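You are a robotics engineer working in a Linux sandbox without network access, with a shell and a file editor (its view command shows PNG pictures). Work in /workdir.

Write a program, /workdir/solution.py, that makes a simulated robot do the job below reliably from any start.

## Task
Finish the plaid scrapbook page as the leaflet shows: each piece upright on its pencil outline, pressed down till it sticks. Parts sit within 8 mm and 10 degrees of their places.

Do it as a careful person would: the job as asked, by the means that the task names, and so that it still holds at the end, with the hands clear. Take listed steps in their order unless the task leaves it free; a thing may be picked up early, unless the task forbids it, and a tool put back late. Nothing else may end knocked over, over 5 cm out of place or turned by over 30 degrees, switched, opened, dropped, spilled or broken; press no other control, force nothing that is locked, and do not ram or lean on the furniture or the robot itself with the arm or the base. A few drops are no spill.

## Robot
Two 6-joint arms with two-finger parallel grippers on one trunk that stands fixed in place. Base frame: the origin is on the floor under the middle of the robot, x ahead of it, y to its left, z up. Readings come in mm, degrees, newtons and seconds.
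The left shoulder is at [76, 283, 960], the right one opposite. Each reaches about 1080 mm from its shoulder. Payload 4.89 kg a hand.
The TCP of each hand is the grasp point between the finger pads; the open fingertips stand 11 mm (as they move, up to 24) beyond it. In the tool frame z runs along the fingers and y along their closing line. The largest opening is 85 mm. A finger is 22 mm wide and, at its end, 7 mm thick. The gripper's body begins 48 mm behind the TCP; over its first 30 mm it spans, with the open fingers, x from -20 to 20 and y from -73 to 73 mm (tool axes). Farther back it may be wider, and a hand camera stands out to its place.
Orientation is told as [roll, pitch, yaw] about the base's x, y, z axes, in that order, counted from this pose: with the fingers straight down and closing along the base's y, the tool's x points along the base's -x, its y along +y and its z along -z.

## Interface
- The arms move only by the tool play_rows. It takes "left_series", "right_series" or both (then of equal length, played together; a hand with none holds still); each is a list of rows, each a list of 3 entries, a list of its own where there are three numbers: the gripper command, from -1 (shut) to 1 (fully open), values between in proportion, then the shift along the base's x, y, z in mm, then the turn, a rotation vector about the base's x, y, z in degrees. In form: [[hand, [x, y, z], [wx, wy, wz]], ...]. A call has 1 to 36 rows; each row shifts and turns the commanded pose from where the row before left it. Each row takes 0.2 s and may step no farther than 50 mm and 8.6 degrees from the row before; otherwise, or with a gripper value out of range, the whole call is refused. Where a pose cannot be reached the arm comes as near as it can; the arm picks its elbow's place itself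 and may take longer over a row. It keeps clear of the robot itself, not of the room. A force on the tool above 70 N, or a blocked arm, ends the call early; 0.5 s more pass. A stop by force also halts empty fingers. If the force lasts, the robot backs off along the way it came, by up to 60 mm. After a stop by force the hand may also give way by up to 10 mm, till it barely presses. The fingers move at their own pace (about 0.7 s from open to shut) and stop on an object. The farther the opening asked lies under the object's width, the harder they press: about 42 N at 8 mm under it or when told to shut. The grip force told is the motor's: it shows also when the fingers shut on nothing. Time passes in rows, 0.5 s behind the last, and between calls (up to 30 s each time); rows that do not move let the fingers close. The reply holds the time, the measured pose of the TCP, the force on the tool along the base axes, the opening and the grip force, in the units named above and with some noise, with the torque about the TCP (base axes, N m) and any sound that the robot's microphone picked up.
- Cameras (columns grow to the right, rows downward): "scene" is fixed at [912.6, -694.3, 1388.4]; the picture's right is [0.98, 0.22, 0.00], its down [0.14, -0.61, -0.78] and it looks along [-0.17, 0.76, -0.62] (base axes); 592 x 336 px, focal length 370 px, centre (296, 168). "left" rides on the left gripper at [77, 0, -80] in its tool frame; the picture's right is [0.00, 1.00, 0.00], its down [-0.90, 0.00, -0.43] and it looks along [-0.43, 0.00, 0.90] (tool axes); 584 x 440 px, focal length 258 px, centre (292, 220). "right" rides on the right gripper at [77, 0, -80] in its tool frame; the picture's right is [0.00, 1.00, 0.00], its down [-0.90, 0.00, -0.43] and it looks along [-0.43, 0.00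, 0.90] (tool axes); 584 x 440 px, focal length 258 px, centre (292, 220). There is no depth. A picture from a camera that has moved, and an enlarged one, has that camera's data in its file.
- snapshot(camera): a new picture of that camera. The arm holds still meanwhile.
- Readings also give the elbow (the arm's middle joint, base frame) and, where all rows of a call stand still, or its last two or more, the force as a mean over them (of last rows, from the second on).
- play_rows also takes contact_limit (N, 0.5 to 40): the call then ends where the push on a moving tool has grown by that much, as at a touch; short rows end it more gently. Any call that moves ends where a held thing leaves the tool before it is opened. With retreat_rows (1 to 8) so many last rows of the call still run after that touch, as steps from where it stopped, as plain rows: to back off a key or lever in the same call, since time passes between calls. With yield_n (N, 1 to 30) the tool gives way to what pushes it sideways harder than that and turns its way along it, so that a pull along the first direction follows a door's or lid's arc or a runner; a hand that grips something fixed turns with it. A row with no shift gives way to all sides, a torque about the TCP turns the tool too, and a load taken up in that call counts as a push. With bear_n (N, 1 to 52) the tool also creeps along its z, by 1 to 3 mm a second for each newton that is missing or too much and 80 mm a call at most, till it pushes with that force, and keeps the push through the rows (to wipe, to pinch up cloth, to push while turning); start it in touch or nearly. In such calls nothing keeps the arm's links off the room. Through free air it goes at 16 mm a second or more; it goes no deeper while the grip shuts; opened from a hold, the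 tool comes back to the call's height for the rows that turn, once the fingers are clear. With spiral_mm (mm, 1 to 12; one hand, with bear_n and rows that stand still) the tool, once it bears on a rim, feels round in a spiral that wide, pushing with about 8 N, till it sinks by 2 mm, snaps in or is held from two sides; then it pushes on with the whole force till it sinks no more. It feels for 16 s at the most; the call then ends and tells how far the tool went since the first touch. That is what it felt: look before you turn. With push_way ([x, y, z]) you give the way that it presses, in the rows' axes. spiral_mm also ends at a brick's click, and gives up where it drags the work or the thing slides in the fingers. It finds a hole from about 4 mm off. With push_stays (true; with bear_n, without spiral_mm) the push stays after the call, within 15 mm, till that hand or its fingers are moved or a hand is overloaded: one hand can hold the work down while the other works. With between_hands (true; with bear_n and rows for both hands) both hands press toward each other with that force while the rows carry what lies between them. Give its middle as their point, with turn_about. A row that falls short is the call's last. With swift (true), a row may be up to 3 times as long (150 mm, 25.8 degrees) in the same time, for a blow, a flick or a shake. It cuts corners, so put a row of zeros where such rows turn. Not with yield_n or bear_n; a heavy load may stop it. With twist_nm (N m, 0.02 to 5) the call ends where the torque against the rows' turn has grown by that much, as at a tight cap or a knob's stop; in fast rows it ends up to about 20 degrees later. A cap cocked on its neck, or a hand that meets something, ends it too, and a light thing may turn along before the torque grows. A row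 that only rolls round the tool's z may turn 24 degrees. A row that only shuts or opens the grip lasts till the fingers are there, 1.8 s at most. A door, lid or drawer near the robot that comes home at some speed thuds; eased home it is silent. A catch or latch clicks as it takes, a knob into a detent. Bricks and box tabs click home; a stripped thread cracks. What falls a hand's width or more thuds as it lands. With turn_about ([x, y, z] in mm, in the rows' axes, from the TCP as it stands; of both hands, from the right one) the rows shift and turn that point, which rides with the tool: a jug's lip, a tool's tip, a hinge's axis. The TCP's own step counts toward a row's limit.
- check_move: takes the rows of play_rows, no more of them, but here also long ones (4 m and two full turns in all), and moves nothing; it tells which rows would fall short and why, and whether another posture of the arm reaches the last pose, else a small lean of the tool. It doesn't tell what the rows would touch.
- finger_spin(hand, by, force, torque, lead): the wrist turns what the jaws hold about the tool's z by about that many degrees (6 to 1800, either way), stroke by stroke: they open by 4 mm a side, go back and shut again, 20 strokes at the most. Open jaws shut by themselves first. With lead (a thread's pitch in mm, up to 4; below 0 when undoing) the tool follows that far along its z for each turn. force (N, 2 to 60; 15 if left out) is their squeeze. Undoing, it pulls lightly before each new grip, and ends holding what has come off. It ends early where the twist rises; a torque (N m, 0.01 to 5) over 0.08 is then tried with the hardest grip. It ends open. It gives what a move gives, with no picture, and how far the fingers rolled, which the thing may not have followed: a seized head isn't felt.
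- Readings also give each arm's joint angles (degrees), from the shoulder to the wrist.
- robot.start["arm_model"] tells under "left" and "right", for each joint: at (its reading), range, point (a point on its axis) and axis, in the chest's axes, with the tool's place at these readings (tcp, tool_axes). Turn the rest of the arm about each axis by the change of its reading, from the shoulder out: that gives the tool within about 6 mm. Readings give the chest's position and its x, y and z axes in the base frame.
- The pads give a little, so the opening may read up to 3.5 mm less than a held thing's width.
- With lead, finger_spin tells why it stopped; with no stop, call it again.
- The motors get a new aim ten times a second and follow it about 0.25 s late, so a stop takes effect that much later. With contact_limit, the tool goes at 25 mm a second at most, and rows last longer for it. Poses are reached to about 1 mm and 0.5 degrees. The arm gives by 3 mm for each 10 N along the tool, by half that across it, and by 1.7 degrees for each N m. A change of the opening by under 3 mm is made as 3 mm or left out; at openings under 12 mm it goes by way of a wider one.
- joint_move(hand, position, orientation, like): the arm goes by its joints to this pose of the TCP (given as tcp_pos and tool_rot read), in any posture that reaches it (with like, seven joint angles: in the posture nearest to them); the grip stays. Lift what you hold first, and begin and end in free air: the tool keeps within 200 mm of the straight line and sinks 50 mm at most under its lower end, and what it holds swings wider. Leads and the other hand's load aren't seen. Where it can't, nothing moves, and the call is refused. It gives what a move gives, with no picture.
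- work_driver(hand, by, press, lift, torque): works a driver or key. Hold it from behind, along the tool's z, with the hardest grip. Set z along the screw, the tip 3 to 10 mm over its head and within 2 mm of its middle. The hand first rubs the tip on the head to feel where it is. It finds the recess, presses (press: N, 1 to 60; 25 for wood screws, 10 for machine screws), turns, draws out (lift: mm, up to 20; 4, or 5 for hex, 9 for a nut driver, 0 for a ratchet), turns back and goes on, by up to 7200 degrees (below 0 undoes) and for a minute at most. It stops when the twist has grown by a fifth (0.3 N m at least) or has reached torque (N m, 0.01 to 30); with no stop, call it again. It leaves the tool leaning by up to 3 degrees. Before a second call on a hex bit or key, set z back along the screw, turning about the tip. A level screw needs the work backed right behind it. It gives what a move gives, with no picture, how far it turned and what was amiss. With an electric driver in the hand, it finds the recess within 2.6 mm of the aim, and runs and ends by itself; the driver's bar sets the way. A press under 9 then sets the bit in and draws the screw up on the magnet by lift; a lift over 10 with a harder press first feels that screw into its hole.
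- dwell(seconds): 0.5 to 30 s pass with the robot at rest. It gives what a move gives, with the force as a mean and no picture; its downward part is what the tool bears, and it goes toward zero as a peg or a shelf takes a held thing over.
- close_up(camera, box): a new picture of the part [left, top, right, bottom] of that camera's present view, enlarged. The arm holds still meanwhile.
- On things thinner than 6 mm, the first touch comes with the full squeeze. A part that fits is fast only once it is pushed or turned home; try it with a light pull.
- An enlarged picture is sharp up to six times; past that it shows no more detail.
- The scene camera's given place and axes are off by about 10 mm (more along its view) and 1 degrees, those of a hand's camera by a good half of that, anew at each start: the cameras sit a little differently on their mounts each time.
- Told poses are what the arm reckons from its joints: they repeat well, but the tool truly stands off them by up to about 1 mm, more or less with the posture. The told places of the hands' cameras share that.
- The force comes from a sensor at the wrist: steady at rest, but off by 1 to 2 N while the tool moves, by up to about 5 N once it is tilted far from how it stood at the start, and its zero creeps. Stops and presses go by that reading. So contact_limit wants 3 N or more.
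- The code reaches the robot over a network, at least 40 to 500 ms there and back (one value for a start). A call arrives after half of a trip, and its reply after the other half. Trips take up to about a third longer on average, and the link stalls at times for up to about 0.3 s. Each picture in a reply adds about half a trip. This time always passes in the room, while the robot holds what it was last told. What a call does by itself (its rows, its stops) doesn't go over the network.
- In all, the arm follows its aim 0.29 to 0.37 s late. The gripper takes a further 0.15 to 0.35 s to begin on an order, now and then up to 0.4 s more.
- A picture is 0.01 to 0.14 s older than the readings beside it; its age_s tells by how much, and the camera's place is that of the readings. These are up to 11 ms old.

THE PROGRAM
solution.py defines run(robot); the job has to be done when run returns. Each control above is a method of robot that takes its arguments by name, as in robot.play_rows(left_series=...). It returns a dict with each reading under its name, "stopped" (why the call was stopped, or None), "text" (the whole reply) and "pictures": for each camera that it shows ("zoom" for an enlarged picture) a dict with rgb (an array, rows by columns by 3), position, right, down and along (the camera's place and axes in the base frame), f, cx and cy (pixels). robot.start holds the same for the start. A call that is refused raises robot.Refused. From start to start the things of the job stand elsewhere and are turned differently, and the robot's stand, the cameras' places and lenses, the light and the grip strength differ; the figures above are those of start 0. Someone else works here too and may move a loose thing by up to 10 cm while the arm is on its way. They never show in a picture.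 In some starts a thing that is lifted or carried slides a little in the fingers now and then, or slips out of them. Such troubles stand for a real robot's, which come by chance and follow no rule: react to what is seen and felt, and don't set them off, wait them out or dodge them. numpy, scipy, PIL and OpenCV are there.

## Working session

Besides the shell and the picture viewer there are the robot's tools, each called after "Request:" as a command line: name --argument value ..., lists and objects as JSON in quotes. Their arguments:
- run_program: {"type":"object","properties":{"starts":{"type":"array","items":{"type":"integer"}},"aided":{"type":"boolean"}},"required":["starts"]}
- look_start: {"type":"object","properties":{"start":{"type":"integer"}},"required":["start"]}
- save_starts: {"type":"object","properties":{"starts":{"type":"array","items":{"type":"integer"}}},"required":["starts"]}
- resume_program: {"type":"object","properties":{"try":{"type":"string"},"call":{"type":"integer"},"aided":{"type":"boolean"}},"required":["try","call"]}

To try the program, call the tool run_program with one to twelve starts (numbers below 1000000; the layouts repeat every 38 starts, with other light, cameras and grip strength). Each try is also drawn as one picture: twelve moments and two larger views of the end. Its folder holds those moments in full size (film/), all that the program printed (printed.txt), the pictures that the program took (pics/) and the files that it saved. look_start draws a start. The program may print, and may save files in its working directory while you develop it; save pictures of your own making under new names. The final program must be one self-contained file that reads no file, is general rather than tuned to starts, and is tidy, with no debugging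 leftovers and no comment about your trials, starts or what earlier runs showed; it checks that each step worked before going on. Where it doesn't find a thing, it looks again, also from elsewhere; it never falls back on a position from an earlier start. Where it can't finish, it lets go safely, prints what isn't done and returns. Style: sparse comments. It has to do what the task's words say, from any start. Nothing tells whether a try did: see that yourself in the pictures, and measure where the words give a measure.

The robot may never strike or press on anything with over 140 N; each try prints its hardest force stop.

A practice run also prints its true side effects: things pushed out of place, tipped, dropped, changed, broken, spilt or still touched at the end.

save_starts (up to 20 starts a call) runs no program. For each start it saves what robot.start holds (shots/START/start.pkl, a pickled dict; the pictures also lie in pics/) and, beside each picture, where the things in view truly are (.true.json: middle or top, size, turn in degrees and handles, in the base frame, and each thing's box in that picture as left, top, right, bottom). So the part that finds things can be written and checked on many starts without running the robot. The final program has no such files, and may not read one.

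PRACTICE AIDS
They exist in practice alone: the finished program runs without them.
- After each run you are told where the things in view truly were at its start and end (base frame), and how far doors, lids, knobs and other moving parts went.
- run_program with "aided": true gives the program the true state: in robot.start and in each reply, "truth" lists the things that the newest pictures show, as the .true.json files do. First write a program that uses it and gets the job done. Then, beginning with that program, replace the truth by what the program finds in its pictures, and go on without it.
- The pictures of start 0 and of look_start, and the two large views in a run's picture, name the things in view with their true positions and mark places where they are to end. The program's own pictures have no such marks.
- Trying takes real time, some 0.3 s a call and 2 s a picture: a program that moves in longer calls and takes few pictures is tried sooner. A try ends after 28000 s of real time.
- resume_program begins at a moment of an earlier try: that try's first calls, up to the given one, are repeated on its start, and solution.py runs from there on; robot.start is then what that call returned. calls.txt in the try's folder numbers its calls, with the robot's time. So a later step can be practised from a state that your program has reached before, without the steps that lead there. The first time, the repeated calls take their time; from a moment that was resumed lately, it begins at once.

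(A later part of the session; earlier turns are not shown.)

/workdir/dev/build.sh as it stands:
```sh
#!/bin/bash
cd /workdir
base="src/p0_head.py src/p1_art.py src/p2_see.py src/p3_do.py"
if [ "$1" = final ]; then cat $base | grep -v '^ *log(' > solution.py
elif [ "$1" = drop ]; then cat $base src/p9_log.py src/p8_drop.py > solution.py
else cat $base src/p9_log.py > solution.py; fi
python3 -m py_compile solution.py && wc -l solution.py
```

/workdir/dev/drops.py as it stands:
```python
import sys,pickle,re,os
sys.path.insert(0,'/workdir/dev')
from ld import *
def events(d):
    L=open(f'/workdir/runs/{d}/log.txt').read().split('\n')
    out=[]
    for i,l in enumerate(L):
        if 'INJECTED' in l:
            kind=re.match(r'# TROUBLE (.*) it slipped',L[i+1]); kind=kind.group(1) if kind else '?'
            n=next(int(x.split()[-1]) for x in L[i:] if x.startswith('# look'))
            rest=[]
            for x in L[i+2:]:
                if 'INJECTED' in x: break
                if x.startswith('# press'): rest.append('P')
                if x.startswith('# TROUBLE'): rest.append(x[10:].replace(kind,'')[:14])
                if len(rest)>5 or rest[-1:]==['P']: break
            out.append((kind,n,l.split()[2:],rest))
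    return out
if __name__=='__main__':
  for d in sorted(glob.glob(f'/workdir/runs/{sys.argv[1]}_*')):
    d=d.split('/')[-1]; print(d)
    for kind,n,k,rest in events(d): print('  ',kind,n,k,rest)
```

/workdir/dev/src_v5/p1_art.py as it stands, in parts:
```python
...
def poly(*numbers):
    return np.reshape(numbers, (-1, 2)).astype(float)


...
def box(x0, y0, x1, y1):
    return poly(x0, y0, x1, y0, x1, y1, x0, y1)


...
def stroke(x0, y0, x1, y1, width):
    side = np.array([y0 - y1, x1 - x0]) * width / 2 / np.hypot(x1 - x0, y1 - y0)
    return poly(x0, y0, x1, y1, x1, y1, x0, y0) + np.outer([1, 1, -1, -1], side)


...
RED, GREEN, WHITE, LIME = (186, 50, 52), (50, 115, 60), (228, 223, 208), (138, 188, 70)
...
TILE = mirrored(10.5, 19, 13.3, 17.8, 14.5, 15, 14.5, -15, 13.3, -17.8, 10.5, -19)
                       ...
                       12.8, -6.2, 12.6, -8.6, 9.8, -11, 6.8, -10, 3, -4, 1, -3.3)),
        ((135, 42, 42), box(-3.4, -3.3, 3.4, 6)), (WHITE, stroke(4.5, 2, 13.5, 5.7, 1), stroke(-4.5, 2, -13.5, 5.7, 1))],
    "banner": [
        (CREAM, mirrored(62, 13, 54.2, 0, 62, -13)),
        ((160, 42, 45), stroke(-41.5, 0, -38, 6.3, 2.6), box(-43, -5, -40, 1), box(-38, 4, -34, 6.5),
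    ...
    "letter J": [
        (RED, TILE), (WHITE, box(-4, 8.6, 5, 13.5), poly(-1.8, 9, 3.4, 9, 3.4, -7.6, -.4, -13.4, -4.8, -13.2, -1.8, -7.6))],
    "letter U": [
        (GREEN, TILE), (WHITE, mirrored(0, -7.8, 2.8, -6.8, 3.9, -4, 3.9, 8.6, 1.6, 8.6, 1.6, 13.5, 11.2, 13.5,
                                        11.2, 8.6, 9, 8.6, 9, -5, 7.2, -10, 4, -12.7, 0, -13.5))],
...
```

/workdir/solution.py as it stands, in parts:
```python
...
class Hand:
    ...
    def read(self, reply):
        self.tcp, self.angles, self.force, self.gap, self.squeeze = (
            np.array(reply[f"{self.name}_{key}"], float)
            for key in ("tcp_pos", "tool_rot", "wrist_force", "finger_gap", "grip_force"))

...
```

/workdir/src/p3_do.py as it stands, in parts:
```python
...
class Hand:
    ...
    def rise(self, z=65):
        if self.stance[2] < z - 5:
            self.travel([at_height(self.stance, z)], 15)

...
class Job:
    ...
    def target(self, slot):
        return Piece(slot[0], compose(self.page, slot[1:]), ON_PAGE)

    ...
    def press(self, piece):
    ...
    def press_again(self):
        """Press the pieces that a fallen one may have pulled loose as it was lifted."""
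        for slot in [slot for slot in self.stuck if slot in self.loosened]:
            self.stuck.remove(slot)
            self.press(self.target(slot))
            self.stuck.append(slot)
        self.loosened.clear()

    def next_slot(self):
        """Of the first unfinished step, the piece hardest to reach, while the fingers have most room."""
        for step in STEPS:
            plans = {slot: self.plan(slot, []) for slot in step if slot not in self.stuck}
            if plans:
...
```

Request:
run_program --starts '[35,37,32,33]' --aided true

```text
start 35: the program ran to its end; ended at 965 s after 526 calls; force stops 0; side effects: none; picture: runs/045_start35/film.png
truly, at the start (base frame, mm): chipboard bauble middle [566.0, 219.0, 755.0], turned -45.0 degrees; striped ornament middle [492.0, 145.0, 755.0], turned -45.0 degrees; chipboard bell middle [417.0, 71.0, 755.0], turned -45.0 degrees; chipboard bow middle [611.0, 166.0, 755.0], turned -45.0 degrees; chipboard bow middle [541.0, 95.0, 755.0], turned -45.0 degrees; chipboard bow middle [470.0, 25.0, 755.0], turned -45.0 degrees; matted snapshot middle [474.0, 269.0, 755.0], turned -45.0 degrees; matted snapshot middle [371.0, 166.0, 755.0], turned -45.0 degrees; title banner middle [972.0, -180.0, 755.0], turned -45.0 degrees; letter j tile middle [933.0, -269.0, 755.0], turned -45.0 degrees; letter u tile middle [841.0, -177.0, 755.0], turned -45.0 degrees; letter l tile middle [979.0, -315.0, 755.0], turned -45.0 degrees; letter y tile middle [887.0, -223.0, 755.0], turned -45.0 degrees; date tag middle [788.0, -272.0, 755.0], turned -45.0 degrees; snowflake disc middle [856.0, -339.0, 755.0], turned -45.0 degrees; snowflake disc middle [904.0, -388.0, 755.0], turned -45.0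 degrees
truly, at the end (base frame, mm): chipboard bauble middle [709.0, -56.0, 750.0], turned -45.0 degrees; striped ornament middle [699.0, -136.0, 750.0], turned -45.0 degrees; chipboard bell middle [774.0, -128.0, 750.0], turned -45.0 degrees; chipboard bow middle [745.0, -20.0, 750.0], turned -45.0 degrees; chipboard bow middle [736.0, -98.0, 750.0], turned -46.0 degrees; chipboard bow middle [808.0, -94.0, 750.0], turned -45.0 degrees; matted snapshot middle [668.0, 96.0, 750.0], turned -39.0 degrees; matted snapshot middle [713.0, 41.0, 750.0], turned -49.0 degrees; title banner middle [638.0, 14.0, 750.0], turned -46.0 degrees; letter j tile middle [568.0, 20.0, 750.0], turned -45.0 degrees; letter u tile middle [594.0, -6.0, 751.0], turned -45.0 degrees; letter l tile middle [621.0, -33.0, 750.0], turned -46.0 degrees; letter y tile middle [646.0, -58.0, 750.0], turned -44.0 degrees; date tag middle [550.0, -58.0, 750.0], turned -43.0 degrees; snowflake disc middle [614.0, -135.0, 750.0], turned -45.0 degrees; snowflake disc middle [689.0, -210.0, 750.0], turned -45.0 degrees
tree snapshot: it slipped out of the fingers
wreath snapshot: it slipped out of the fingers
striped ornament: it slipped out of the fingers
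bow: it slipped out of the fingers
bow: it slipped out of the fingers
banner: it slipped out of the fingers
letter L: it slipped out of the fingers
letter J: it slipped out of the fingers
tag: it slipped out of the fingers
All pieces are pressed down on their outlines.

start 37: the program ran to its end; ended at 924 s after 498 calls; force stops 0; side effects: none; picture: runs/045_start37/film.png
truly, at the start (base frame, mm): chipboard bauble middle [566.0, 360.0, 755.0], turned -45.0 degrees; striped ornament middle [492.0, 286.0, 755.0], turned -45.0 degrees; chipboard bell middle [417.0, 212.0, 755.0], turned -45.0 degrees; chipboard bow middle [611.0, 307.0, 755.0], turned -45.0 degrees; chipboard bow middle [541.0, 237.0, 755.0], turned -45.0 degrees; chipboard bow middle [470.0, 166.0, 755.0], turned -45.0 degrees; matted snapshot middle [474.0, 410.0, 755.0], turned -45.0 degrees; matted snapshot middle [371.0, 308.0, 755.0], turned -45.0 degrees; title banner middle [972.0, -39.0, 755.0], turned -45.0 degrees; letter j tile middle [933.0, -127.0, 755.0], turned -45.0 degrees; letter u tile middle [841.0, -35.0, 755.0], turned -45.0 degrees; letter l tile middle [979.0, -173.0, 755.0], turned -45.0 degrees; letter y tile middle [887.0, -81.0, 755.0], turned -45.0 degrees; date tag middle [788.0, -131.0, 755.0], turned -45.0 degrees; snowflake disc middle [856.0, -198.0, 755.0], turned -45.0 degrees; snowflake disc middle [904.0, -246.0, 755.0], turned -45.0 degrees
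truly, at the end (base frame, mm): chipboard bauble middle [709.0, 86.0, 751.0], turned -45.0 degrees; striped ornament middle [698.0, 7.0, 750.0], turned -46.0 degrees; chipboard bell middle [774.0, 14.0, 751.0], turned -45.0 degrees; chipboard bow middle [745.0, 123.0, 750.0], turned -45.0 degrees; chipboard bow middle [735.0, 42.0, 750.0], turned -45.0 degrees; chipboard bow middle [809.0, 48.0, 750.0], turned -45.0 degrees; matted snapshot middle [670.0, 238.0, 750.0], turned -40.0 degrees; matted snapshot middle [713.0, 182.0, 750.0], turned -49.0 degrees; title banner middle [639.0, 156.0, 750.0], turned -45.0 degrees; letter j tile middle [568.0, 162.0, 750.0], turned -45.0 degrees; letter u tile middle [595.0, 135.0, 750.0], turned -45.0 degrees; letter l tile middle [621.0, 109.0, 750.0], turned -46.0 degrees; letter y tile middle [647.0, 83.0, 750.0], turned -45.0 degrees; date tag middle [551.0, 83.0, 750.0], turned -42.0 degrees; snowflake disc middle [616.0, 6.0, 750.0], turned -45.0 degrees; snowflake disc middle [690.0, -69.0, 750.0], turned -46.0 degrees
tree snapshot: it slipped out of the fingers
bell: it slipped out of the fingers
striped ornament: it slipped out of the fingers
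bauble: it slipped out of the fingers
bow: it slipped out of the fingers
bow: it slipped out of the fingers
letter Y: it slipped out of the fingers
disc: it slipped out of the fingers
All pieces are pressed down on their outlines.

start 32: the program ran to its end; ended at 1342 s after 607 calls; force stops 0; side effects: none; picture: runs/045_start32/film.png
truly, at the start (base frame, mm): chipboard bauble middle [601.0, 184.0, 755.0], turned -45.0 degrees; striped ornament middle [527.0, 109.0, 755.0], turned -45.0 degrees; chipboard bell middle [453.0, 35.0, 755.0], turned -45.0 degrees; chipboard bow middle [647.0, 131.0, 755.0], turned -45.0 degrees; chipboard bow middle [576.0, 60.0, 755.0], turned -45.0 degrees; chipboard bow middle [505.0, -11.0, 755.0], turned -45.0 degrees; matted snapshot middle [509.0, 233.0, 755.0], turned -45.0 degrees; matted snapshot middle [407.0, 131.0, 755.0], turned -45.0 degrees; title banner middle [1008.0, -216.0, 755.0], turned -45.0 degrees; letter j tile middle [969.0, -304.0, 755.0], turned -45.0 degrees; letter u tile middle [877.0, -212.0, 755.0], turned -45.0 degrees; letter l tile middle [1015.0, -350.0, 755.0], turned -45.0 degrees; letter y tile middle [923.0, -258.0, 755.0], turned -45.0 degrees; date tag middle [824.0, -308.0, 755.0], turned -45.0 degrees; snowflake disc middle [891.0, -375.0, 755.0], turned -45.0 degrees; snowflake disc middle [939.0, -423.0, 755.0], turned -45.0 degrees
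truly, at the end (base frame, mm): chipboard bauble middle [745.0, -92.0, 750.0], turned -45.0 degrees; striped ornament middle [735.0, -171.0, 750.0], turned -45.0 degrees; chipboard bell middle [812.0, -162.0, 750.0], turned -45.0 degrees; chipboard bow middle [781.0, -54.0, 750.0], turned -44.0 degrees; chipboard bow middle [845.0, -129.0, 750.0], turned -45.0 degrees; chipboard bow middle [773.0, -134.0, 750.0], turned -45.0 degrees; matted snapshot middle [705.0, 60.0, 750.0], turned -39.0 degrees; matted snapshot middle [749.0, 6.0, 750.0], turned -49.0 degrees; title banner middle [675.0, -21.0, 750.0], turned -45.0 degrees; letter j tile middle [604.0, -15.0, 750.0], turned -46.0 degrees; letter u tile middle [630.0, -42.0, 750.0], turned -45.0 degrees; letter l tile middle [656.0, -68.0, 750.0], turned -45.0 degrees; letter y tile middle [683.0, -94.0, 750.0], turned -45.0 degrees; date tag middle [587.0, -95.0, 750.0], turned -42.0 degrees; snowflake disc middle [650.0, -170.0, 750.0], turned -45.0 degrees; snowflake disc middle [726.0, -245.0, 751.0], turned -45.0 degrees
tree snapshot: it slipped out of the fingers
wreath snapshot: it slipped out of the fingers
striped ornament: it slipped out of the fingers
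bauble: it slipped out of the fingers
bow: it slipped out of the fingers
banner: it slipped out of the fingers
letter L: it slipped out of the fingers
letter J: it slipped out of the fingers
letter U: it slipped out of the fingers
tag: it slipped out of the fingers
disc: it slipped out of the fingers
disc: it slipped out of the fingers
All pieces are pressed down on their outlines.

start 33: the program ran to its end; ended at 1026 s after 496 calls; force stops 0; side effects: none; picture: runs/045_start33/film.png
truly, at the start (base frame, mm): chipboard bauble middle [566.0, 290.0, 755.0], turned -45.0 degrees; striped ornament middle [492.0, 216.0, 755.0], turned -45.0 degrees; chipboard bell middle [417.0, 141.0, 755.0], turned -45.0 degrees; chipboard bow middle [611.0, 237.0, 755.0], turned -45.0 degrees; chipboard bow middle [541.0, 166.0, 755.0], turned -45.0 degrees; chipboard bow middle [470.0, 95.0, 755.0], turned -45.0 degrees; matted snapshot middle [474.0, 339.0, 755.0], turned -45.0 degrees; matted snapshot middle [371.0, 237.0, 755.0], turned -45.0 degrees; title banner middle [972.0, -110.0, 755.0], turned -45.0 degrees; letter j tile middle [933.0, -198.0, 755.0], turned -45.0 degrees; letter u tile middle [841.0, -106.0, 755.0], turned -45.0 degrees; letter l tile middle [979.0, -244.0, 755.0], turned -45.0 degrees; letter y tile middle [887.0, -152.0, 755.0], turned -45.0 degrees; date tag middle [788.0, -202.0, 755.0], turned -45.0 degrees; snowflake disc middle [856.0, -269.0, 755.0], turned -45.0 degrees; snowflake disc middle [904.0, -317.0, 755.0], turned -45.0 degrees
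truly, at the end (base frame, mm): chipboard bauble middle [709.0, 15.0, 751.0], turned -45.0 degrees; striped ornament middle [699.0, -65.0, 750.0], turned -45.0 degrees; chipboard bell middle [775.0, -57.0, 750.0], turned -45.0 degrees; chipboard bow middle [746.0, 51.0, 751.0], turned -45.0 degrees; chipboard bow middle [736.0, -29.0, 750.0], turned -45.0 degrees; chipboard bow middle [808.0, -25.0, 750.0], turned -45.0 degrees; matted snapshot middle [670.0, 167.0, 750.0], turned -39.0 degrees; matted snapshot middle [714.0, 111.0, 750.0], turned -49.0 degrees; title banner middle [639.0, 84.0, 750.0], turned -45.0 degrees; letter j tile middle [569.0, 91.0, 750.0], turned -45.0 degrees; letter u tile middle [594.0, 64.0, 750.0], turned -46.0 degrees; letter l tile middle [620.0, 38.0, 750.0], turned -45.0 degrees; letter y tile middle [646.0, 12.0, 750.0], turned -45.0 degrees; date tag middle [550.0, 12.0, 750.0], turned -42.0 degrees; snowflake disc middle [614.0, -65.0, 751.0], turned -46.0 degrees; snowflake disc middle [689.0, -140.0, 750.0], turned -45.0 degrees
tree snapshot: it slipped out of the fingers
tree snapshot: the fingers missed it
striped ornament: it slipped out of the fingers
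bauble: it slipped out of the fingers
bow: it slipped out of the fingers
letter L: it slipped out of the fingers
letter Y: it slipped out of the fingers
disc: it slipped out of the fingers
All pieces are pressed down on their outlines.
```

```bash
cd /workdir && python3 dev/drops.py 045 | awk '/^0/||!/\[.P.\]$/' ; dev/build.sh final && awk 'length>120{print FILENAME": "FNR": "length}' solution.py; grep -n -E "log\(|open\(|keep\(|truth|pickle|imwrite" solution.py; python3 -m pyflakes solution.py 2>&1 | head; grep -n "#" solution.py; cat dev/rigid.py; ls runs/045_start33; head -c 600 runs/045_start33/printed.txt
```

```text
045_start32
045_start33
   tree snapshot 19 ['4', '16'] [' the fingers m', 'P']
045_start35
   bow 61 ['4', '21'] [' it slipped ou', 'P']
045_start37
1116 solution.py
solution.py: 130: 121
solution.py: 140: 124
241:    return np.log(np.float32(rgb) + 15) @ mix.T
python3.13: No module named pyflakes
20:CAMERA = 77, 0, -80  # in the tool frame
22:ON_MAT, ON_PAGE, ON_BLOCK = 3.5, 5, 10.5  # the top of a piece that lies there
23:BITES = 4, 3.2, 2.6, 2  # how far the fingers reach down an edge, clear of the sticky underside
28:LOOKOUTS = (280, -60, 380), (60, -60, 300), (330, 30, 330), (300, -160, 450)  # from the middle of the page
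31:# The leaflet's steps: each piece's outline as (x, y, angle) from the middle of the page.
43:# Where a piece can be pinched, best first: (x, y, direction of closing, width).
101:# Each piece from above in mm, as layers of (colour, polygons); the first polygon is its outline.
160:# top: the height of the middle of its face; lean: a rotation vector about the base's x and y.
1016:        # With no room beside the outline, the fingertips stay above the neighbours.
import numpy as np,sys
def res(a,b):
    a=np.array(a,float).reshape(-1,2);b=np.array(b,float).reshape(-1,2)
    A=a-a.mean(0);B=b-b.mean(0);t=np.arctan2((A[:,0]*B[:,1]-A[:,1]*B[:,0]).sum(),(A*B).sum())
    R=np.array([[np.cos(t),-np.sin(t)],[np.sin(t),np.cos(t)]]);print(np.degrees(t).round(1),(b.mean(0)-a.mean(0)).round(1),np.linalg.norm(A@R.T-B,axis=1).round(1))
before=[709,15,700,-65,775,-58,746,52,736,-28,809,-24,670,167,714,112,638,84,568,91,595,64,619,39,647,12,551,11,615,-65,689,-140]
calls.txt
film
film.png
log.txt
looks.txt
pics
printed.txt
solution.py
truth_122.pkl
truth_19.pkl
truth_43.pkl
truth_54.pkl
truth_68.pkl
truth_88.pkl
truth_99.pkl
tree snapshot: it slipped out of the fingers
tree snapshot: the fingers missed it
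striped ornament: it slipped out of the fingers
bauble: it slipped out of the fingers
bow: it slipped out of the fingers
letter L: it slipped out of the fingers
letter Y: it slipped out of the fingers
disc: it slipped out of the fingers
All pieces are pressed down on their outlines.
```

```bash
cd /workdir && python3 - <<'E'
import ast,collections
s=open('solution.py').read(); t=ast.parse(s)
loads=collections.Counter(n.id for n in ast.walk(t) if isinstance(n,ast.Name) and isinstance(n.ctx,ast.Load))
attrs=collections.Counter(n.attr for n in ast.walk(t) if isinstance(n,ast.Attribute) and isinstance(n.ctx,ast.Load))
for n in ast.walk(t):
    if isinstance(n,(ast.FunctionDef,ast.ClassDef)) and not loads[n.name] and not attrs[n.name] and not n.name.startswith('__'): print('unused def',n.name)
    if isinstance(n,ast.FunctionDef):
        st={x.id for x in ast.walk(n) if isinstance(x,ast.Name) and isinstance(x.ctx,ast.Store)}|{a.arg for a in n.args.args}
        ld={x.id for x in ast.walk(n) if isinstance(x,ast.Name) and isinstance(x.ctx,ast.Load)}
        u=st-ld-{'_','self'}
        if u: print(n.name,'unused',u)
    if isinstance(n,(ast.Import,ast.ImportFrom)):
        for a in n.names:
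            if not loads[a.asname or a.name]: print('unused import',a.name)
for n in t.body:
    if isinstance(n,ast.Assign):
        for x in ast.walk(n):
            if isinstance(x,ast.Name) and isinstance(x.ctx,ast.Store) and not loads[x.id]: print('unused const',x.id)
for n in ast.walk(t):
    if isinstance(n,ast.Attribute) and isinstance(n.ctx,ast.Store) and not attrs[n.attr]: print('unused attr',n.attr)
E
```

```text
unused def run
```

```bash
cd /workdir && python3 - <<'E'
p='src/p1_art.py'; s=open(p).read()
s=s.replace("""        ((135, 42, 42), box(-3.4, -3.3, 3.4, 6)), (WHITE, stroke(4.5, 2, 13.5, 5.7, 1), stroke(-4.5, 2, -13.5, 5.7, 1))],
""","""        ((135, 42, 42), box(-3.4, -3.3, 3.4, 6)),
        (WHITE, stroke(4.5, 2, 13.5, 5.7, 1), stroke(-4.5, 2, -13.5, 5.7, 1))],
""")
s=s.replace("""        (RED, TILE), (WHITE, box(-4, 8.6, 5, 13.5), poly(-1.8, 9, 3.4, 9, 3.4, -7.6, -.4, -13.4, -4.8, -13.2, -1.8, -7.6))],
""","""        (RED, TILE), (WHITE, box(-4, 8.6, 5, 13.5),
                      poly(-1.8, 9, 3.4, 9, 3.4, -7.6, -.4, -13.4, -4.8, -13.2, -1.8, -7.6))],
""")
open(p,'w').write(s)
p='src/p3_do.py'; s=open(p).read()
old="""            self.stuck.remove(slot)
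            self.press(self.target(slot))
            self.stuck.append(slot)
        self.loosened.clear()
"""
new="""            try:
                self.press(self.target(slot))
            except Trouble as trouble:
                print(f"{slot[0]}: {trouble}")
                self.stuck.remove(slot)
                self.hand.rise()
        self.loosened.clear()
"""
assert old in s
s=s.replace(old,new)
open(p,'w').write(s)
E
dev/build.sh final && awk 'length>120{print FILENAME": "FNR": "length}' solution.py; cp solution.py dev/sol_v6.py; md5sum solution.py; python3 -c "print([(s,s%38) for s in (228,236,245,246,248,264,201,207,213,219,222,225)])"
```

```text
1121 solution.py
b3eaf9b75505a54fc1e895f24a5b1847  solution.py
[(228, 0), (236, 8), (245, 17), (246, 18), (248, 20), (264, 36), (201, 11), (207, 17), (213, 23), (219, 29), (222, 32), (225, 35)]
```

Request:
run_program --starts '[200,201,202,203,204,205,206,207,208,209,210,211]'

```text
start 200: the program ran to its end; ended at 639 s after 304 calls; force stops 0; side effects: none; picture: runs/046_start200/film.png
truly, at the start (base frame, mm): chipboard bauble middle [601.0, 254.0, 755.0], turned -45.0 degrees; striped ornament middle [527.0, 180.0, 755.0], turned -45.0 degrees; chipboard bell middle [453.0, 106.0, 755.0], turned -45.0 degrees; chipboard bow middle [647.0, 201.0, 755.0], turned -45.0 degrees; chipboard bow middle [576.0, 131.0, 755.0], turned -45.0 degrees; chipboard bow middle [505.0, 60.0, 755.0], turned -45.0 degrees; matted snapshot middle [509.0, 304.0, 755.0], turned -45.0 degrees; matted snapshot middle [407.0, 202.0, 755.0], turned -45.0 degrees; title banner middle [1008.0, -145.0, 755.0], turned -45.0 degrees; letter j tile middle [969.0, -233.0, 755.0], turned -45.0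 degrees; letter u tile middle [877.0, -141.0, 755.0], turned -45.0 degrees; letter l tile middle [1015.0, -279.0, 755.0], turned -45.0 degrees; letter y tile middle [923.0, -187.0, 755.0], turned -45.0 degrees; date tag middle [824.0, -237.0, 755.0], turned -45.0 degrees; snowflake disc middle [891.0, -304.0, 755.0], turned -45.0 degrees; snowflake disc middle [939.0, -352.0, 755.0], turned -45.0 degrees
truly, at the end (base frame, mm): chipboard bauble middle [745.0, -20.0, 750.0], turned -45.0 degrees; striped ornament middle [735.0, -101.0, 750.0], turned -44.0 degrees; chipboard bell middle [811.0, -92.0, 750.0], turned -45.0 degrees; chipboard bow middle [781.0, 16.0, 750.0], turned -45.0 degrees; chipboard bow middle [772.0, -63.0, 750.0], turned -45.0 degrees; chipboard bow middle [843.0, -59.0, 751.0], turned -45.0 degrees; matted snapshot middle [706.0, 132.0, 750.0], turned -40.0 degrees; matted snapshot middle [750.0, 76.0, 750.0], turned -49.0 degrees; title banner middle [675.0, 50.0, 751.0], turned -45.0 degrees; letter j tile middle [604.0, 56.0, 750.0], turned -45.0 degrees; letter u tile middle [630.0, 29.0, 751.0], turned -46.0 degrees; letter l tile middle [656.0, 3.0, 750.0], turned -46.0 degrees; letter y tile middle [681.0, -23.0, 751.0], turned -45.0 degrees; date tag middle [586.0, -24.0, 750.0], turned -42.0 degrees; snowflake disc middle [651.0, -99.0, 751.0], turned -45.0 degrees; snowflake disc middle [726.0, -174.0, 751.0], turned -45.0 degrees
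All pieces are pressed down on their outlines.

start 201: the program ran to its end; ended at 713 s after 304 calls; force stops 0; side effects: none; picture: runs/046_start201/film.png
truly, at the start (base frame, mm): chipboard bauble middle [566.0, 219.0, 755.0], turned -45.0 degrees; striped ornament middle [492.0, 145.0, 755.0], turned -45.0 degrees; chipboard bell middle [417.0, 71.0, 755.0], turned -45.0 degrees; chipboard bow middle [611.0, 166.0, 755.0], turned -45.0 degrees; chipboard bow middle [541.0, 95.0, 755.0], turned -45.0 degrees; chipboard bow middle [470.0, 25.0, 755.0], turned -45.0 degrees; matted snapshot middle [474.0, 269.0, 755.0], turned -45.0 degrees; matted snapshot middle [371.0, 166.0, 755.0], turned -45.0 degrees; title banner middle [972.0, -180.0, 755.0], turned -45.0 degrees; letter j tile middle [933.0, -269.0, 755.0], turned -45.0 degrees; letter u tile middle [841.0, -177.0, 755.0], turned -45.0 degrees; letter l tile middle [979.0, -315.0, 755.0], turned -45.0 degrees; letter y tile middle [887.0, -223.0, 755.0], turned -45.0 degrees; date tag middle [788.0, -272.0, 755.0], turned -45.0 degrees; snowflake disc middle [856.0, -339.0, 755.0], turned -45.0 degrees; snowflake disc middle [904.0, -388.0, 755.0], turned -45.0 degrees
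truly, at the end (base frame, mm): chipboard bauble middle [710.0, -56.0, 751.0], turned -45.0 degrees; striped ornament middle [701.0, -135.0, 750.0], turned -46.0 degrees; chipboard bell middle [775.0, -128.0, 750.0], turned -46.0 degrees; chipboard bow middle [746.0, -20.0, 751.0], turned -45.0 degrees; chipboard bow middle [737.0, -99.0, 750.0], turned -46.0 degrees; chipboard bow middle [809.0, -95.0, 750.0], turned -46.0 degrees; matted snapshot middle [672.0, 97.0, 750.0], turned -41.0 degrees; matted snapshot middle [715.0, 41.0, 750.0], turned -49.0 degrees; title banner middle [640.0, 13.0, 750.0], turned -45.0 degrees; letter j tile middle [570.0, 20.0, 750.0], turned -45.0 degrees; letter u tile middle [595.0, -6.0, 751.0], turned -45.0 degrees; letter l tile middle [621.0, -33.0, 750.0], turned -45.0 degrees; letter y tile middle [648.0, -58.0, 750.0], turned -45.0 degrees; date tag middle [552.0, -59.0, 750.0], turned -42.0 degrees; snowflake disc middle [616.0, -135.0, 751.0], turned -45.0 degrees; snowflake disc middle [690.0, -210.0, 751.0], turned -45.0 degrees
All pieces are pressed down on their outlines.

start 202: the program ran to its end; ended at 668 s after 355 calls; force stops 0; side effects: none; picture: runs/046_start202/film.png
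truly, at the start (base frame, mm): chipboard bauble middle [566.0, 290.0, 755.0], turned -45.0 degrees; striped ornament middle [492.0, 216.0, 755.0], turned -45.0 degrees; chipboard bell middle [417.0, 141.0, 755.0], turned -45.0 degrees; chipboard bow middle [611.0, 237.0, 755.0], turned -45.0 degrees; chipboard bow middle [541.0, 166.0, 755.0], turned -45.0 degrees; chipboard bow middle [470.0, 95.0, 755.0], turned -45.0 degrees; matted snapshot middle [474.0, 339.0, 755.0], turned -45.0 degrees; matted snapshot middle [371.0, 237.0, 755.0], turned -45.0 degrees; title banner middle [972.0, -110.0, 755.0], turned -45.0 degrees; letter j tile middle [933.0, -198.0, 755.0], turned -45.0 degrees; letter u tile middle [841.0, -106.0, 755.0], turned -45.0 degrees; letter l tile middle [979.0, -244.0, 755.0], turned -45.0 degrees; letter y tile middle [887.0, -152.0, 755.0], turned -45.0 degrees; date tag middle [788.0, -202.0, 755.0], turned -45.0 degrees; snowflake disc middle [856.0, -269.0, 755.0], turned -45.0 degrees; snowflake disc middle [904.0, -317.0, 755.0], turned -45.0 degrees
truly, at the end (base frame, mm): chipboard bauble middle [709.0, 14.0, 750.0], turned -46.0 degrees; striped ornament middle [701.0, -65.0, 750.0], turned -45.0 degrees; chipboard bell middle [774.0, -58.0, 750.0], turned -45.0 degrees; chipboard bow middle [746.0, 50.0, 750.0], turned -45.0 degrees; chipboard bow middle [737.0, -29.0, 750.0], turned -45.0 degrees; chipboard bow middle [809.0, -25.0, 751.0], turned -45.0 degrees; matted snapshot middle [670.0, 166.0, 750.0], turned -40.0 degrees; matted snapshot middle [714.0, 111.0, 750.0], turned -49.0 degrees; title banner middle [640.0, 84.0, 750.0], turned -45.0 degrees; letter j tile middle [568.0, 90.0, 750.0], turned -45.0 degrees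; letter u tile middle [594.0, 63.0, 750.0], turned -45.0 degrees; letter l tile middle [621.0, 37.0, 750.0], turned -45.0 degrees; letter y tile middle [647.0, 11.0, 750.0], turned -45.0 degrees; date tag middle [552.0, 11.0, 750.0], turned -42.0 degrees; snowflake disc middle [615.0, -66.0, 750.0], turned -46.0 degrees; snowflake disc middle [690.0, -140.0, 750.0], turned -45.0 degrees
letter J: it slipped out of the fingers
letter J: it slipped out of the fingers
All pieces are pressed down on their outlines.

start 203: the program ran to its end; ended at 696 s after 349 calls; force stops 0; side effects: none; picture: runs/046_start203/film.png
truly, at the start (base frame, mm): chipboard bauble middle [566.0, 219.0, 755.0], turned -45.0 degrees; striped ornament middle [492.0, 145.0, 755.0], turned -45.0 degrees; chipboard bell middle [417.0, 71.0, 755.0], turned -45.0 degrees; chipboard bow middle [611.0, 166.0, 755.0], turned -45.0 degrees; chipboard bow middle [541.0, 95.0, 755.0], turned -45.0 degrees; chipboard bow middle [470.0, 25.0, 755.0], turned -45.0 degrees; matted snapshot middle [474.0, 269.0, 755.0], turned -45.0 degrees; matted snapshot middle [371.0, 166.0, 755.0], turned -45.0 degrees; title banner middle [972.0, -180.0, 755.0], turned -45.0 degrees; letter j tile middle [933.0, -269.0, 755.0], turned -45.0 degrees; letter u tile middle [841.0, -177.0, 755.0], turned -45.0 degrees; letter l tile middle [979.0, -315.0, 755.0], turned -45.0 degrees; letter y tile middle [887.0, -223.0, 755.0], turned -45.0 degrees; date tag middle [788.0, -272.0, 755.0], turned -45.0 degrees; snowflake disc middle [856.0, -339.0, 755.0], turned -45.0 degrees; snowflake disc middle [904.0, -388.0, 755.0], turned -45.0 degrees
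truly, at the end (base frame, mm): chipboard bauble middle [708.0, -56.0, 750.0], turned -45.0 degrees; striped ornament middle [699.0, -135.0, 750.0], turned -45.0 degrees; chipboard bell middle [776.0, -128.0, 751.0], turned -45.0 degrees; chipboard bow middle [745.0, -20.0, 750.0], turned -45.0 degrees; chipboard bow middle [736.0, -99.0, 750.0], turned -45.0 degrees; chipboard bow middle [808.0, -95.0, 750.0], turned -44.0 degrees; matted snapshot middle [669.0, 96.0, 750.0], turned -40.0 degrees; matted snapshot middle [713.0, 40.0, 750.0], turned -48.0 degrees; title banner middle [639.0, 14.0, 750.0], turned -45.0 degrees; letter j tile middle [568.0, 19.0, 750.0], turned -45.0 degrees; letter u tile middle [593.0, -7.0, 750.0], turned -44.0 degrees; letter l tile middle [621.0, -33.0, 750.0], turned -45.0 degrees; letter y tile middle [646.0, -59.0, 750.0], turned -44.0 degrees; date tag middle [551.0, -59.0, 750.0], turned -42.0 degrees; snowflake disc middle [615.0, -136.0, 750.0], turned -45.0 degrees; snowflake disc middle [689.0, -211.0, 750.0], turned -45.0 degrees
letter Y: it slipped out of the fingers
disc: it slipped out of the fingers
All pieces are pressed down on their outlines.

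start 204: the program ran to its end; ended at 734 s after 349 calls; force stops 0; side effects: none; picture: runs/046_start204/film.png
truly, at the start (base frame, mm): chipboard bauble middle [566.0, 219.0, 755.0], turned -45.0 degrees; striped ornament middle [492.0, 145.0, 755.0], turned -45.0 degrees; chipboard bell middle [417.0, 71.0, 755.0], turned -45.0 degrees; chipboard bow middle [611.0, 166.0, 755.0], turned -45.0 degrees; chipboard bow middle [541.0, 95.0, 755.0], turned -45.0 degrees; chipboard bow middle [470.0, 25.0, 755.0], turned -45.0 degrees; matted snapshot middle [474.0, 269.0, 755.0], turned -45.0 degrees; matted snapshot middle [371.0, 166.0, 755.0], turned -45.0 degrees; title banner middle [972.0, -180.0, 755.0], turned -45.0 degrees; letter j tile middle [933.0, -269.0, 755.0], turned -45.0 degrees; letter u tile middle [841.0, -177.0, 755.0], turned -45.0 degrees; letter l tile middle [979.0, -315.0, 755.0], turned -45.0 degrees; letter y tile middle [887.0, -223.0, 755.0], turned -45.0 degrees; date tag middle [788.0, -272.0, 755.0], turned -45.0 degrees; snowflake disc middle [856.0, -339.0, 755.0], turned -45.0 degrees; snowflake disc middle [904.0, -388.0, 755.0], turned -45.0 degrees
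truly, at the end (base frame, mm): chipboard bauble middle [708.0, -55.0, 750.0], turned -45.0 degrees; striped ornament middle [700.0, -135.0, 750.0], turned -45.0 degrees; chipboard bell middle [775.0, -127.0, 750.0], turned -45.0 degrees; chipboard bow middle [745.0, -19.0, 750.0], turned -45.0 degrees; chipboard bow middle [736.0, -98.0, 750.0], turned -45.0 degrees; chipboard bow middle [808.0, -94.0, 750.0], turned -44.0 degrees; matted snapshot middle [670.0, 97.0, 750.0], turned -40.0 degrees; matted snapshot middle [714.0, 41.0, 750.0], turned -49.0 degrees; title banner middle [639.0, 15.0, 750.0], turned -45.0 degrees; letter j tile middle [568.0, 20.0, 750.0], turned -45.0 degrees; letter u tile middle [595.0, -6.0, 751.0], turned -45.0 degrees; letter l tile middle [621.0, -32.0, 750.0], turned -45.0 degrees; letter y tile middle [648.0, -59.0, 750.0], turned -44.0 degrees; date tag middle [551.0, -59.0, 750.0], turned -41.0 degrees; snowflake disc middle [615.0, -135.0, 750.0], turned -45.0 degrees; snowflake disc middle [690.0, -210.0, 750.0], turned -45.0 degrees
bauble: it slipped out of the fingers
bauble: the fingers missed it
All pieces are pressed down on their outlines.

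start 205: the program ran to its end; ended at 588 s after 304 calls; force stops 0; side effects: none; picture: runs/046_start205/film.png
truly, at the start (base frame, mm): chipboard bauble middle [566.0, 219.0, 755.0], turned -45.0 degrees; striped ornament middle [492.0, 145.0, 755.0], turned -45.0 degrees; chipboard bell middle [417.0, 71.0, 755.0], turned -45.0 degrees; chipboard bow middle [611.0, 166.0, 755.0], turned -45.0 degrees; chipboard bow middle [541.0, 95.0, 755.0], turned -45.0 degrees; chipboard bow middle [470.0, 25.0, 755.0], turned -45.0 degrees; matted snapshot middle [474.0, 269.0, 755.0], turned -45.0 degrees; matted snapshot middle [371.0, 166.0, 755.0], turned -45.0 degrees; title banner middle [972.0, -180.0, 755.0], turned -45.0 degrees; letter j tile middle [933.0, -269.0, 755.0], turned -45.0 degrees; letter u tile middle [841.0, -177.0, 755.0], turned -45.0 degrees; letter l tile middle [979.0, -315.0, 755.0], turned -45.0 degrees; letter y tile middle [887.0, -223.0, 755.0], turned -45.0 degrees; date tag middle [788.0, -272.0, 755.0], turned -45.0 degrees; snowflake disc middle [856.0, -339.0, 755.0], turned -45.0 degrees; snowflake disc middle [904.0, -387.0, 755.0], turned -45.0 degrees
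truly, at the end (base frame, mm): chipboard bauble middle [709.0, -56.0, 750.0], turned -45.0 degrees; striped ornament middle [700.0, -136.0, 750.0], turned -45.0 degrees; chipboard bell middle [775.0, -128.0, 750.0], turned -46.0 degrees; chipboard bow middle [745.0, -19.0, 750.0], turned -45.0 degrees; chipboard bow middle [736.0, -98.0, 750.0], turned -45.0 degrees; chipboard bow middle [808.0, -95.0, 751.0], turned -45.0 degrees; matted snapshot middle [670.0, 97.0, 750.0], turned -40.0 degrees; matted snapshot middle [714.0, 41.0, 750.0], turned -49.0 degrees; title banner middle [639.0, 15.0, 750.0], turned -45.0 degrees; letter j tile middle [569.0, 20.0, 750.0], turned -46.0 degrees; letter u tile middle [594.0, -6.0, 750.0], turned -45.0 degrees; letter l tile middle [620.0, -32.0, 750.0], turned -46.0 degrees; letter y tile middle [647.0, -58.0, 750.0], turned -44.0 degrees; date tag middle [551.0, -59.0, 750.0], turned -42.0 degrees; snowflake disc middle [615.0, -135.0, 750.0], turned -45.0 degrees; snowflake disc middle [689.0, -210.0, 750.0], turned -45.0 degrees
All pieces are pressed down on their outlines.

start 206: the program ran to its end; ended at 586 s after 308 calls; force stops 0; side effects: none; picture: runs/046_start206/film.png
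truly, at the start (base frame, mm): chipboard bauble middle [601.0, 184.0, 755.0], turned -45.0 degrees; striped ornament middle [527.0, 109.0, 755.0], turned -45.0 degrees; chipboard bell middle [453.0, 35.0, 755.0], turned -45.0 degrees; chipboard bow middle [647.0, 131.0, 755.0], turned -45.0 degrees; chipboard bow middle [576.0, 60.0, 755.0], turned -45.0 degrees; chipboard bow middle [505.0, -11.0, 755.0], turned -45.0 degrees; matted snapshot middle [509.0, 233.0, 755.0], turned -45.0 degrees; matted snapshot middle [407.0, 131.0, 755.0], turned -45.0 degrees; title banner middle [1008.0, -216.0, 755.0], turned -45.0 degrees; letter j tile middle [969.0, -304.0, 755.0], turned -45.0 degrees; letter u tile middle [877.0, -212.0, 755.0], turned -45.0 degrees; letter l tile middle [1015.0, -350.0, 755.0], turned -45.0 degrees; letter y tile middle [923.0, -258.0, 755.0], turned -45.0 degrees; date tag middle [824.0, -308.0, 755.0], turned -45.0 degrees; snowflake disc middle [891.0, -375.0, 755.0], turned -45.0 degrees; snowflake disc middle [939.0, -423.0, 755.0], turned -45.0 degrees
truly, at the end (base frame, mm): chipboard bauble middle [744.0, -91.0, 750.0], turned -45.0 degrees; striped ornament middle [735.0, -171.0, 750.0], turned -45.0 degrees; chipboard bell middle [810.0, -162.0, 750.0], turned -46.0 degrees; chipboard bow middle [779.0, -55.0, 750.0], turned -45.0 degrees; chipboard bow middle [844.0, -130.0, 750.0], turned -45.0 degrees; chipboard bow middle [773.0, -134.0, 750.0], turned -45.0 degrees; matted snapshot middle [705.0, 61.0, 750.0], turned -40.0 degrees; matted snapshot middle [750.0, 6.0, 750.0], turned -49.0 degrees; title banner middle [674.0, -21.0, 751.0], turned -45.0 degrees; letter j tile middle [603.0, -14.0, 750.0], turned -45.0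 degrees; letter u tile middle [630.0, -41.0, 750.0], turned -45.0 degrees; letter l tile middle [656.0, -68.0, 750.0], turned -46.0 degrees; letter y tile middle [682.0, -94.0, 750.0], turned -45.0 degrees; date tag middle [586.0, -94.0, 750.0], turned -42.0 degrees; snowflake disc middle [650.0, -170.0, 751.0], turned -45.0 degrees; snowflake disc middle [726.0, -244.0, 751.0], turned -45.0 degrees
All pieces are pressed down on their outlines.

start 207: the program ran to its end; ended at 739 s after 308 calls; force stops 0; side effects: none; picture: runs/046_start207/film.png
truly, at the start (base frame, mm): chipboard bauble middle [601.0, 325.0, 755.0], turned -45.0 degrees; striped ornament middle [527.0, 251.0, 755.0], turned -45.0 degrees; chipboard bell middle [453.0, 177.0, 755.0], turned -45.0 degrees; chipboard bow middle [647.0, 272.0, 755.0], turned -45.0 degrees; chipboard bow middle [576.0, 201.0, 755.0], turned -45.0 degrees; chipboard bow middle [505.0, 131.0, 755.0], turned -45.0 degrees; matted snapshot middle [509.0, 375.0, 755.0], turned -45.0 degrees; matted snapshot middle [407.0, 272.0, 755.0], turned -45.0 degrees; title banner middle [1008.0, -74.0, 755.0], turned -45.0 degrees; letter j tile middle [969.0, -163.0, 755.0], turned -45.0 degrees; letter u tile middle [877.0, -71.0, 755.0], turned -45.0 degrees; letter l tile middle [1015.0, -209.0, 755.0], turned -45.0 degrees; letter y tile middle [923.0, -117.0, 755.0], turned -45.0 degrees; date tag middle [824.0, -166.0, 755.0], turned -45.0 degrees; snowflake disc middle [891.0, -233.0, 755.0], turned -45.0 degrees; snowflake disc middle [939.0, -281.0, 755.0], turned -45.0 degrees
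truly, at the end (base frame, mm): chipboard bauble middle [745.0, 51.0, 750.0], turned -45.0 degrees; striped ornament middle [737.0, -29.0, 751.0], turned -45.0 degrees; chipboard bell middle [811.0, -22.0, 750.0], turned -46.0 degrees; chipboard bow middle [782.0, 87.0, 750.0], turned -45.0 degrees; chipboard bow middle [773.0, 8.0, 750.0], turned -45.0 degrees; chipboard bow middle [845.0, 12.0, 750.0], turned -45.0 degrees; matted snapshot middle [706.0, 203.0, 750.0], turned -40.0 degrees; matted snapshot middle [751.0, 147.0, 750.0], turned -49.0 degrees; title banner middle [675.0, 121.0, 751.0], turned -45.0 degrees; letter j tile middle [604.0, 127.0, 750.0], turned -45.0 degrees; letter u tile middle [631.0, 101.0, 751.0], turned -45.0 degrees; letter l tile middle [657.0, 74.0, 750.0], turned -45.0 degrees; letter y tile middle [682.0, 48.0, 750.0], turned -45.0 degrees; date tag middle [587.0, 48.0, 750.0], turned -42.0 degrees; snowflake disc middle [651.0, -28.0, 750.0], turned -45.0 degrees; snowflake disc middle [726.0, -103.0, 751.0], turned -45.0 degrees
All pieces are pressed down on their outlines.

start 208: the program ran to its end; ended at 600 s after 310 calls; force stops 0; side effects: none; picture: runs/046_start208/film.png
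truly, at the start (base frame, mm): chipboard bauble middle [601.0, 325.0, 755.0], turned -45.0 degrees; striped ornament middle [527.0, 251.0, 755.0], turned -45.0 degrees; chipboard bell middle [453.0, 177.0, 755.0], turned -45.0 degrees; chipboard bow middle [647.0, 272.0, 755.0], turned -45.0 degrees; chipboard bow middle [576.0, 201.0, 755.0], turned -45.0 degrees; chipboard bow middle [505.0, 131.0, 755.0], turned -45.0 degrees; matted snapshot middle [509.0, 375.0, 755.0], turned -45.0 degrees; matted snapshot middle [407.0, 272.0, 755.0], turned -45.0 degrees; title banner middle [1008.0, -74.0, 755.0], turned -45.0 degrees; letter j tile middle [969.0, -163.0, 755.0], turned -45.0 degrees; letter u tile middle [877.0, -71.0, 755.0], turned -45.0 degrees; letter l tile middle [1015.0, -209.0, 755.0], turned -45.0 degrees; letter y tile middle [923.0, -117.0, 755.0], turned -45.0 degrees; date tag middle [824.0, -166.0, 755.0], turned -45.0 degrees; snowflake disc middle [891.0, -233.0, 755.0], turned -45.0 degrees; snowflake disc middle [939.0, -281.0, 755.0], turned -45.0 degrees
truly, at the end (base frame, mm): chipboard bauble middle [745.0, 50.0, 750.0], turned -45.0 degrees; striped ornament middle [736.0, -29.0, 751.0], turned -45.0 degrees; chipboard bell middle [810.0, -22.0, 750.0], turned -45.0 degrees; chipboard bow middle [781.0, 87.0, 751.0], turned -45.0 degrees; chipboard bow middle [771.0, 7.0, 750.0], turned -45.0 degrees; chipboard bow middle [844.0, 12.0, 751.0], turned -45.0 degrees; matted snapshot middle [705.0, 202.0, 750.0], turned -40.0 degrees; matted snapshot middle [749.0, 147.0, 750.0], turned -49.0 degrees; title banner middle [674.0, 119.0, 750.0], turned -45.0 degrees; letter j tile middle [603.0, 126.0, 750.0], turned -45.0 degrees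; letter u tile middle [629.0, 99.0, 751.0], turned -45.0 degrees; letter l tile middle [656.0, 73.0, 750.0], turned -45.0 degrees; letter y tile middle [683.0, 47.0, 750.0], turned -45.0 degrees; date tag middle [586.0, 46.0, 750.0], turned -42.0 degrees; snowflake disc middle [650.0, -29.0, 750.0], turned -45.0 degrees; snowflake disc middle [725.0, -105.0, 750.0], turned -45.0 degrees
All pieces are pressed down on their outlines.

start 209: the program ran to its end; ended at 603 s after 308 calls; force stops 0; side effects: none; picture: runs/046_start209/film.png
truly, at the start (base frame, mm): chipboard bauble middle [601.0, 184.0, 755.0], turned -45.0 degrees; striped ornament middle [527.0, 109.0, 755.0], turned -45.0 degrees; chipboard bell middle [453.0, 35.0, 755.0], turned -45.0 degrees; chipboard bow middle [647.0, 131.0, 755.0], turned -45.0 degrees; chipboard bow middle [576.0, 60.0, 755.0], turned -45.0 degrees; chipboard bow middle [505.0, -11.0, 755.0], turned -45.0 degrees; matted snapshot middle [509.0, 233.0, 755.0], turned -45.0 degrees; matted snapshot middle [407.0, 131.0, 755.0], turned -45.0 degrees; title banner middle [1008.0, -216.0, 755.0], turned -45.0 degrees; letter j tile middle [969.0, -304.0, 755.0], turned -45.0 degrees; letter u tile middle [877.0, -212.0, 755.0], turned -45.0 degrees; letter l tile middle [1015.0, -350.0, 755.0], turned -45.0 degrees; letter y tile middle [923.0, -258.0, 755.0], turned -45.0 degrees; date tag middle [824.0, -308.0, 755.0], turned -45.0 degrees; snowflake disc middle [891.0, -375.0, 755.0], turned -45.0 degrees; snowflake disc middle [939.0, -423.0, 755.0], turned -45.0 degrees
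truly, at the end (base frame, mm): chipboard bauble middle [744.0, -92.0, 751.0], turned -45.0 degrees; striped ornament middle [736.0, -171.0, 750.0], turned -45.0 degrees; chipboard bell middle [811.0, -163.0, 750.0], turned -45.0 degrees; chipboard bow middle [780.0, -55.0, 750.0], turned -45.0 degrees; chipboard bow middle [772.0, -134.0, 750.0], turned -45.0 degrees; chipboard bow middle [844.0, -131.0, 750.0], turned -45.0 degrees; matted snapshot middle [705.0, 60.0, 751.0], turned -40.0 degrees; matted snapshot middle [749.0, 5.0, 750.0], turned -49.0 degrees; title banner middle [675.0, -22.0, 750.0], turned -45.0 degrees; letter j tile middle [603.0, -16.0, 750.0], turned -45.0 degrees; letter u tile middle [629.0, -43.0, 750.0], turned -45.0 degrees; letter l tile middle [656.0, -69.0, 750.0], turned -45.0 degrees; letter y tile middle [682.0, -94.0, 750.0], turned -44.0 degrees; date tag middle [587.0, -95.0, 750.0], turned -42.0 degrees; snowflake disc middle [650.0, -171.0, 750.0], turned -45.0 degrees; snowflake disc middle [725.0, -246.0, 750.0], turned -45.0 degrees
All pieces are pressed down on their outlines.

start 210: the program ran to its end; ended at 665 s after 344 calls; force stops 0; side effects: none; picture: runs/046_start210/film.png
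truly, at the start (base frame, mm): chipboard bauble middle [601.0, 325.0, 755.0], turned -45.0 degrees; striped ornament middle [527.0, 251.0, 755.0], turned -45.0 degrees; chipboard bell middle [453.0, 177.0, 755.0], turned -45.0 degrees; chipboard bow middle [647.0, 272.0, 755.0], turned -45.0 degrees; chipboard bow middle [576.0, 201.0, 755.0], turned -45.0 degrees; chipboard bow middle [505.0, 131.0, 755.0], turned -45.0 degrees; matted snapshot middle [509.0, 375.0, 755.0], turned -45.0 degrees; matted snapshot middle [407.0, 272.0, 755.0], turned -45.0 degrees; title banner middle [1008.0, -74.0, 755.0], turned -45.0 degrees; letter j tile middle [969.0, -163.0, 755.0], turned -45.0 degrees; letter u tile middle [877.0, -71.0, 755.0], turned -45.0 degrees; letter l tile middle [1015.0, -209.0, 755.0], turned -45.0 degrees; letter y tile middle [923.0, -117.0, 755.0], turned -45.0 degrees; date tag middle [824.0, -166.0, 755.0], turned -45.0 degrees; snowflake disc middle [891.0, -233.0, 755.0], turned -45.0 degrees; snowflake disc middle [939.0, -281.0, 755.0], turned -45.0 degrees
truly, at the end (base frame, mm): chipboard bauble middle [745.0, 50.0, 750.0], turned -45.0 degrees; striped ornament middle [735.0, -30.0, 750.0], turned -46.0 degrees; chipboard bell middle [811.0, -22.0, 750.0], turned -46.0 degrees; chipboard bow middle [781.0, 86.0, 750.0], turned -45.0 degrees; chipboard bow middle [772.0, 8.0, 750.0], turned -45.0 degrees; chipboard bow middle [845.0, 11.0, 750.0], turned -45.0 degrees; matted snapshot middle [706.0, 204.0, 750.0], turned -40.0 degrees; matted snapshot middle [751.0, 147.0, 750.0], turned -49.0 degrees; title banner middle [675.0, 120.0, 750.0], turned -45.0 degrees; letter j tile middle [604.0, 126.0, 750.0], turned -46.0 degrees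; letter u tile middle [631.0, 100.0, 750.0], turned -46.0 degrees; letter l tile middle [657.0, 73.0, 750.0], turned -45.0 degrees; letter y tile middle [682.0, 48.0, 751.0], turned -46.0 degrees; date tag middle [586.0, 49.0, 750.0], turned -42.0 degrees; snowflake disc middle [650.0, -28.0, 750.0], turned -46.0 degrees; snowflake disc middle [725.0, -104.0, 750.0], turned -45.0 degrees
bow: it slipped out of the fingers
All pieces are pressed down on their outlines.

start 211: the program ran to its end; ended at 668 s after 304 calls; force stops 0; side effects: none; picture: runs/046_start211/film.png
truly, at the start (base frame, mm): chipboard bauble middle [566.0, 290.0, 755.0], turned -45.0 degrees; striped ornament middle [492.0, 216.0, 755.0], turned -45.0 degrees; chipboard bell middle [417.0, 141.0, 755.0], turned -45.0 degrees; chipboard bow middle [611.0, 237.0, 755.0], turned -45.0 degrees; chipboard bow middle [541.0, 166.0, 755.0], turned -45.0 degrees; chipboard bow middle [470.0, 95.0, 755.0], turned -45.0 degrees; matted snapshot middle [474.0, 339.0, 755.0], turned -45.0 degrees; matted snapshot middle [371.0, 237.0, 755.0], turned -45.0 degrees; title banner middle [972.0, -110.0, 755.0], turned -45.0 degrees; letter j tile middle [933.0, -198.0, 755.0], turned -45.0 degrees; letter u tile middle [841.0, -106.0, 755.0], turned -45.0 degrees; letter l tile middle [979.0, -244.0, 755.0], turned -45.0 degrees; letter y tile middle [887.0, -152.0, 755.0], turned -45.0 degrees; date tag middle [788.0, -202.0, 755.0], turned -45.0 degrees; snowflake disc middle [856.0, -269.0, 755.0], turned -45.0 degrees; snowflake disc middle [904.0, -317.0, 755.0], turned -45.0 degrees
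truly, at the end (base frame, mm): chipboard bauble middle [710.0, 15.0, 750.0], turned -45.0 degrees; striped ornament middle [701.0, -65.0, 751.0], turned -45.0 degrees; chipboard bell middle [776.0, -57.0, 751.0], turned -45.0 degrees; chipboard bow middle [745.0, 51.0, 750.0], turned -45.0 degrees; chipboard bow middle [737.0, -29.0, 750.0], turned -45.0 degrees; chipboard bow middle [809.0, -25.0, 750.0], turned -45.0 degrees; matted snapshot middle [671.0, 167.0, 750.0], turned -40.0 degrees; matted snapshot middle [715.0, 111.0, 750.0], turned -49.0 degrees; title banner middle [639.0, 84.0, 751.0], turned -45.0 degrees; letter j tile middle [569.0, 90.0, 750.0], turned -45.0 degrees; letter u tile middle [594.0, 65.0, 750.0], turned -45.0 degrees; letter l tile middle [620.0, 38.0, 750.0], turned -45.0 degrees; letter y tile middle [647.0, 13.0, 750.0], turned -45.0 degrees; date tag middle [552.0, 11.0, 750.0], turned -42.0 degrees; snowflake disc middle [616.0, -65.0, 750.0], turned -45.0 degrees; snowflake disc middle [691.0, -139.0, 750.0], turned -45.0 degrees
All pieces are pressed down on their outlines.
```

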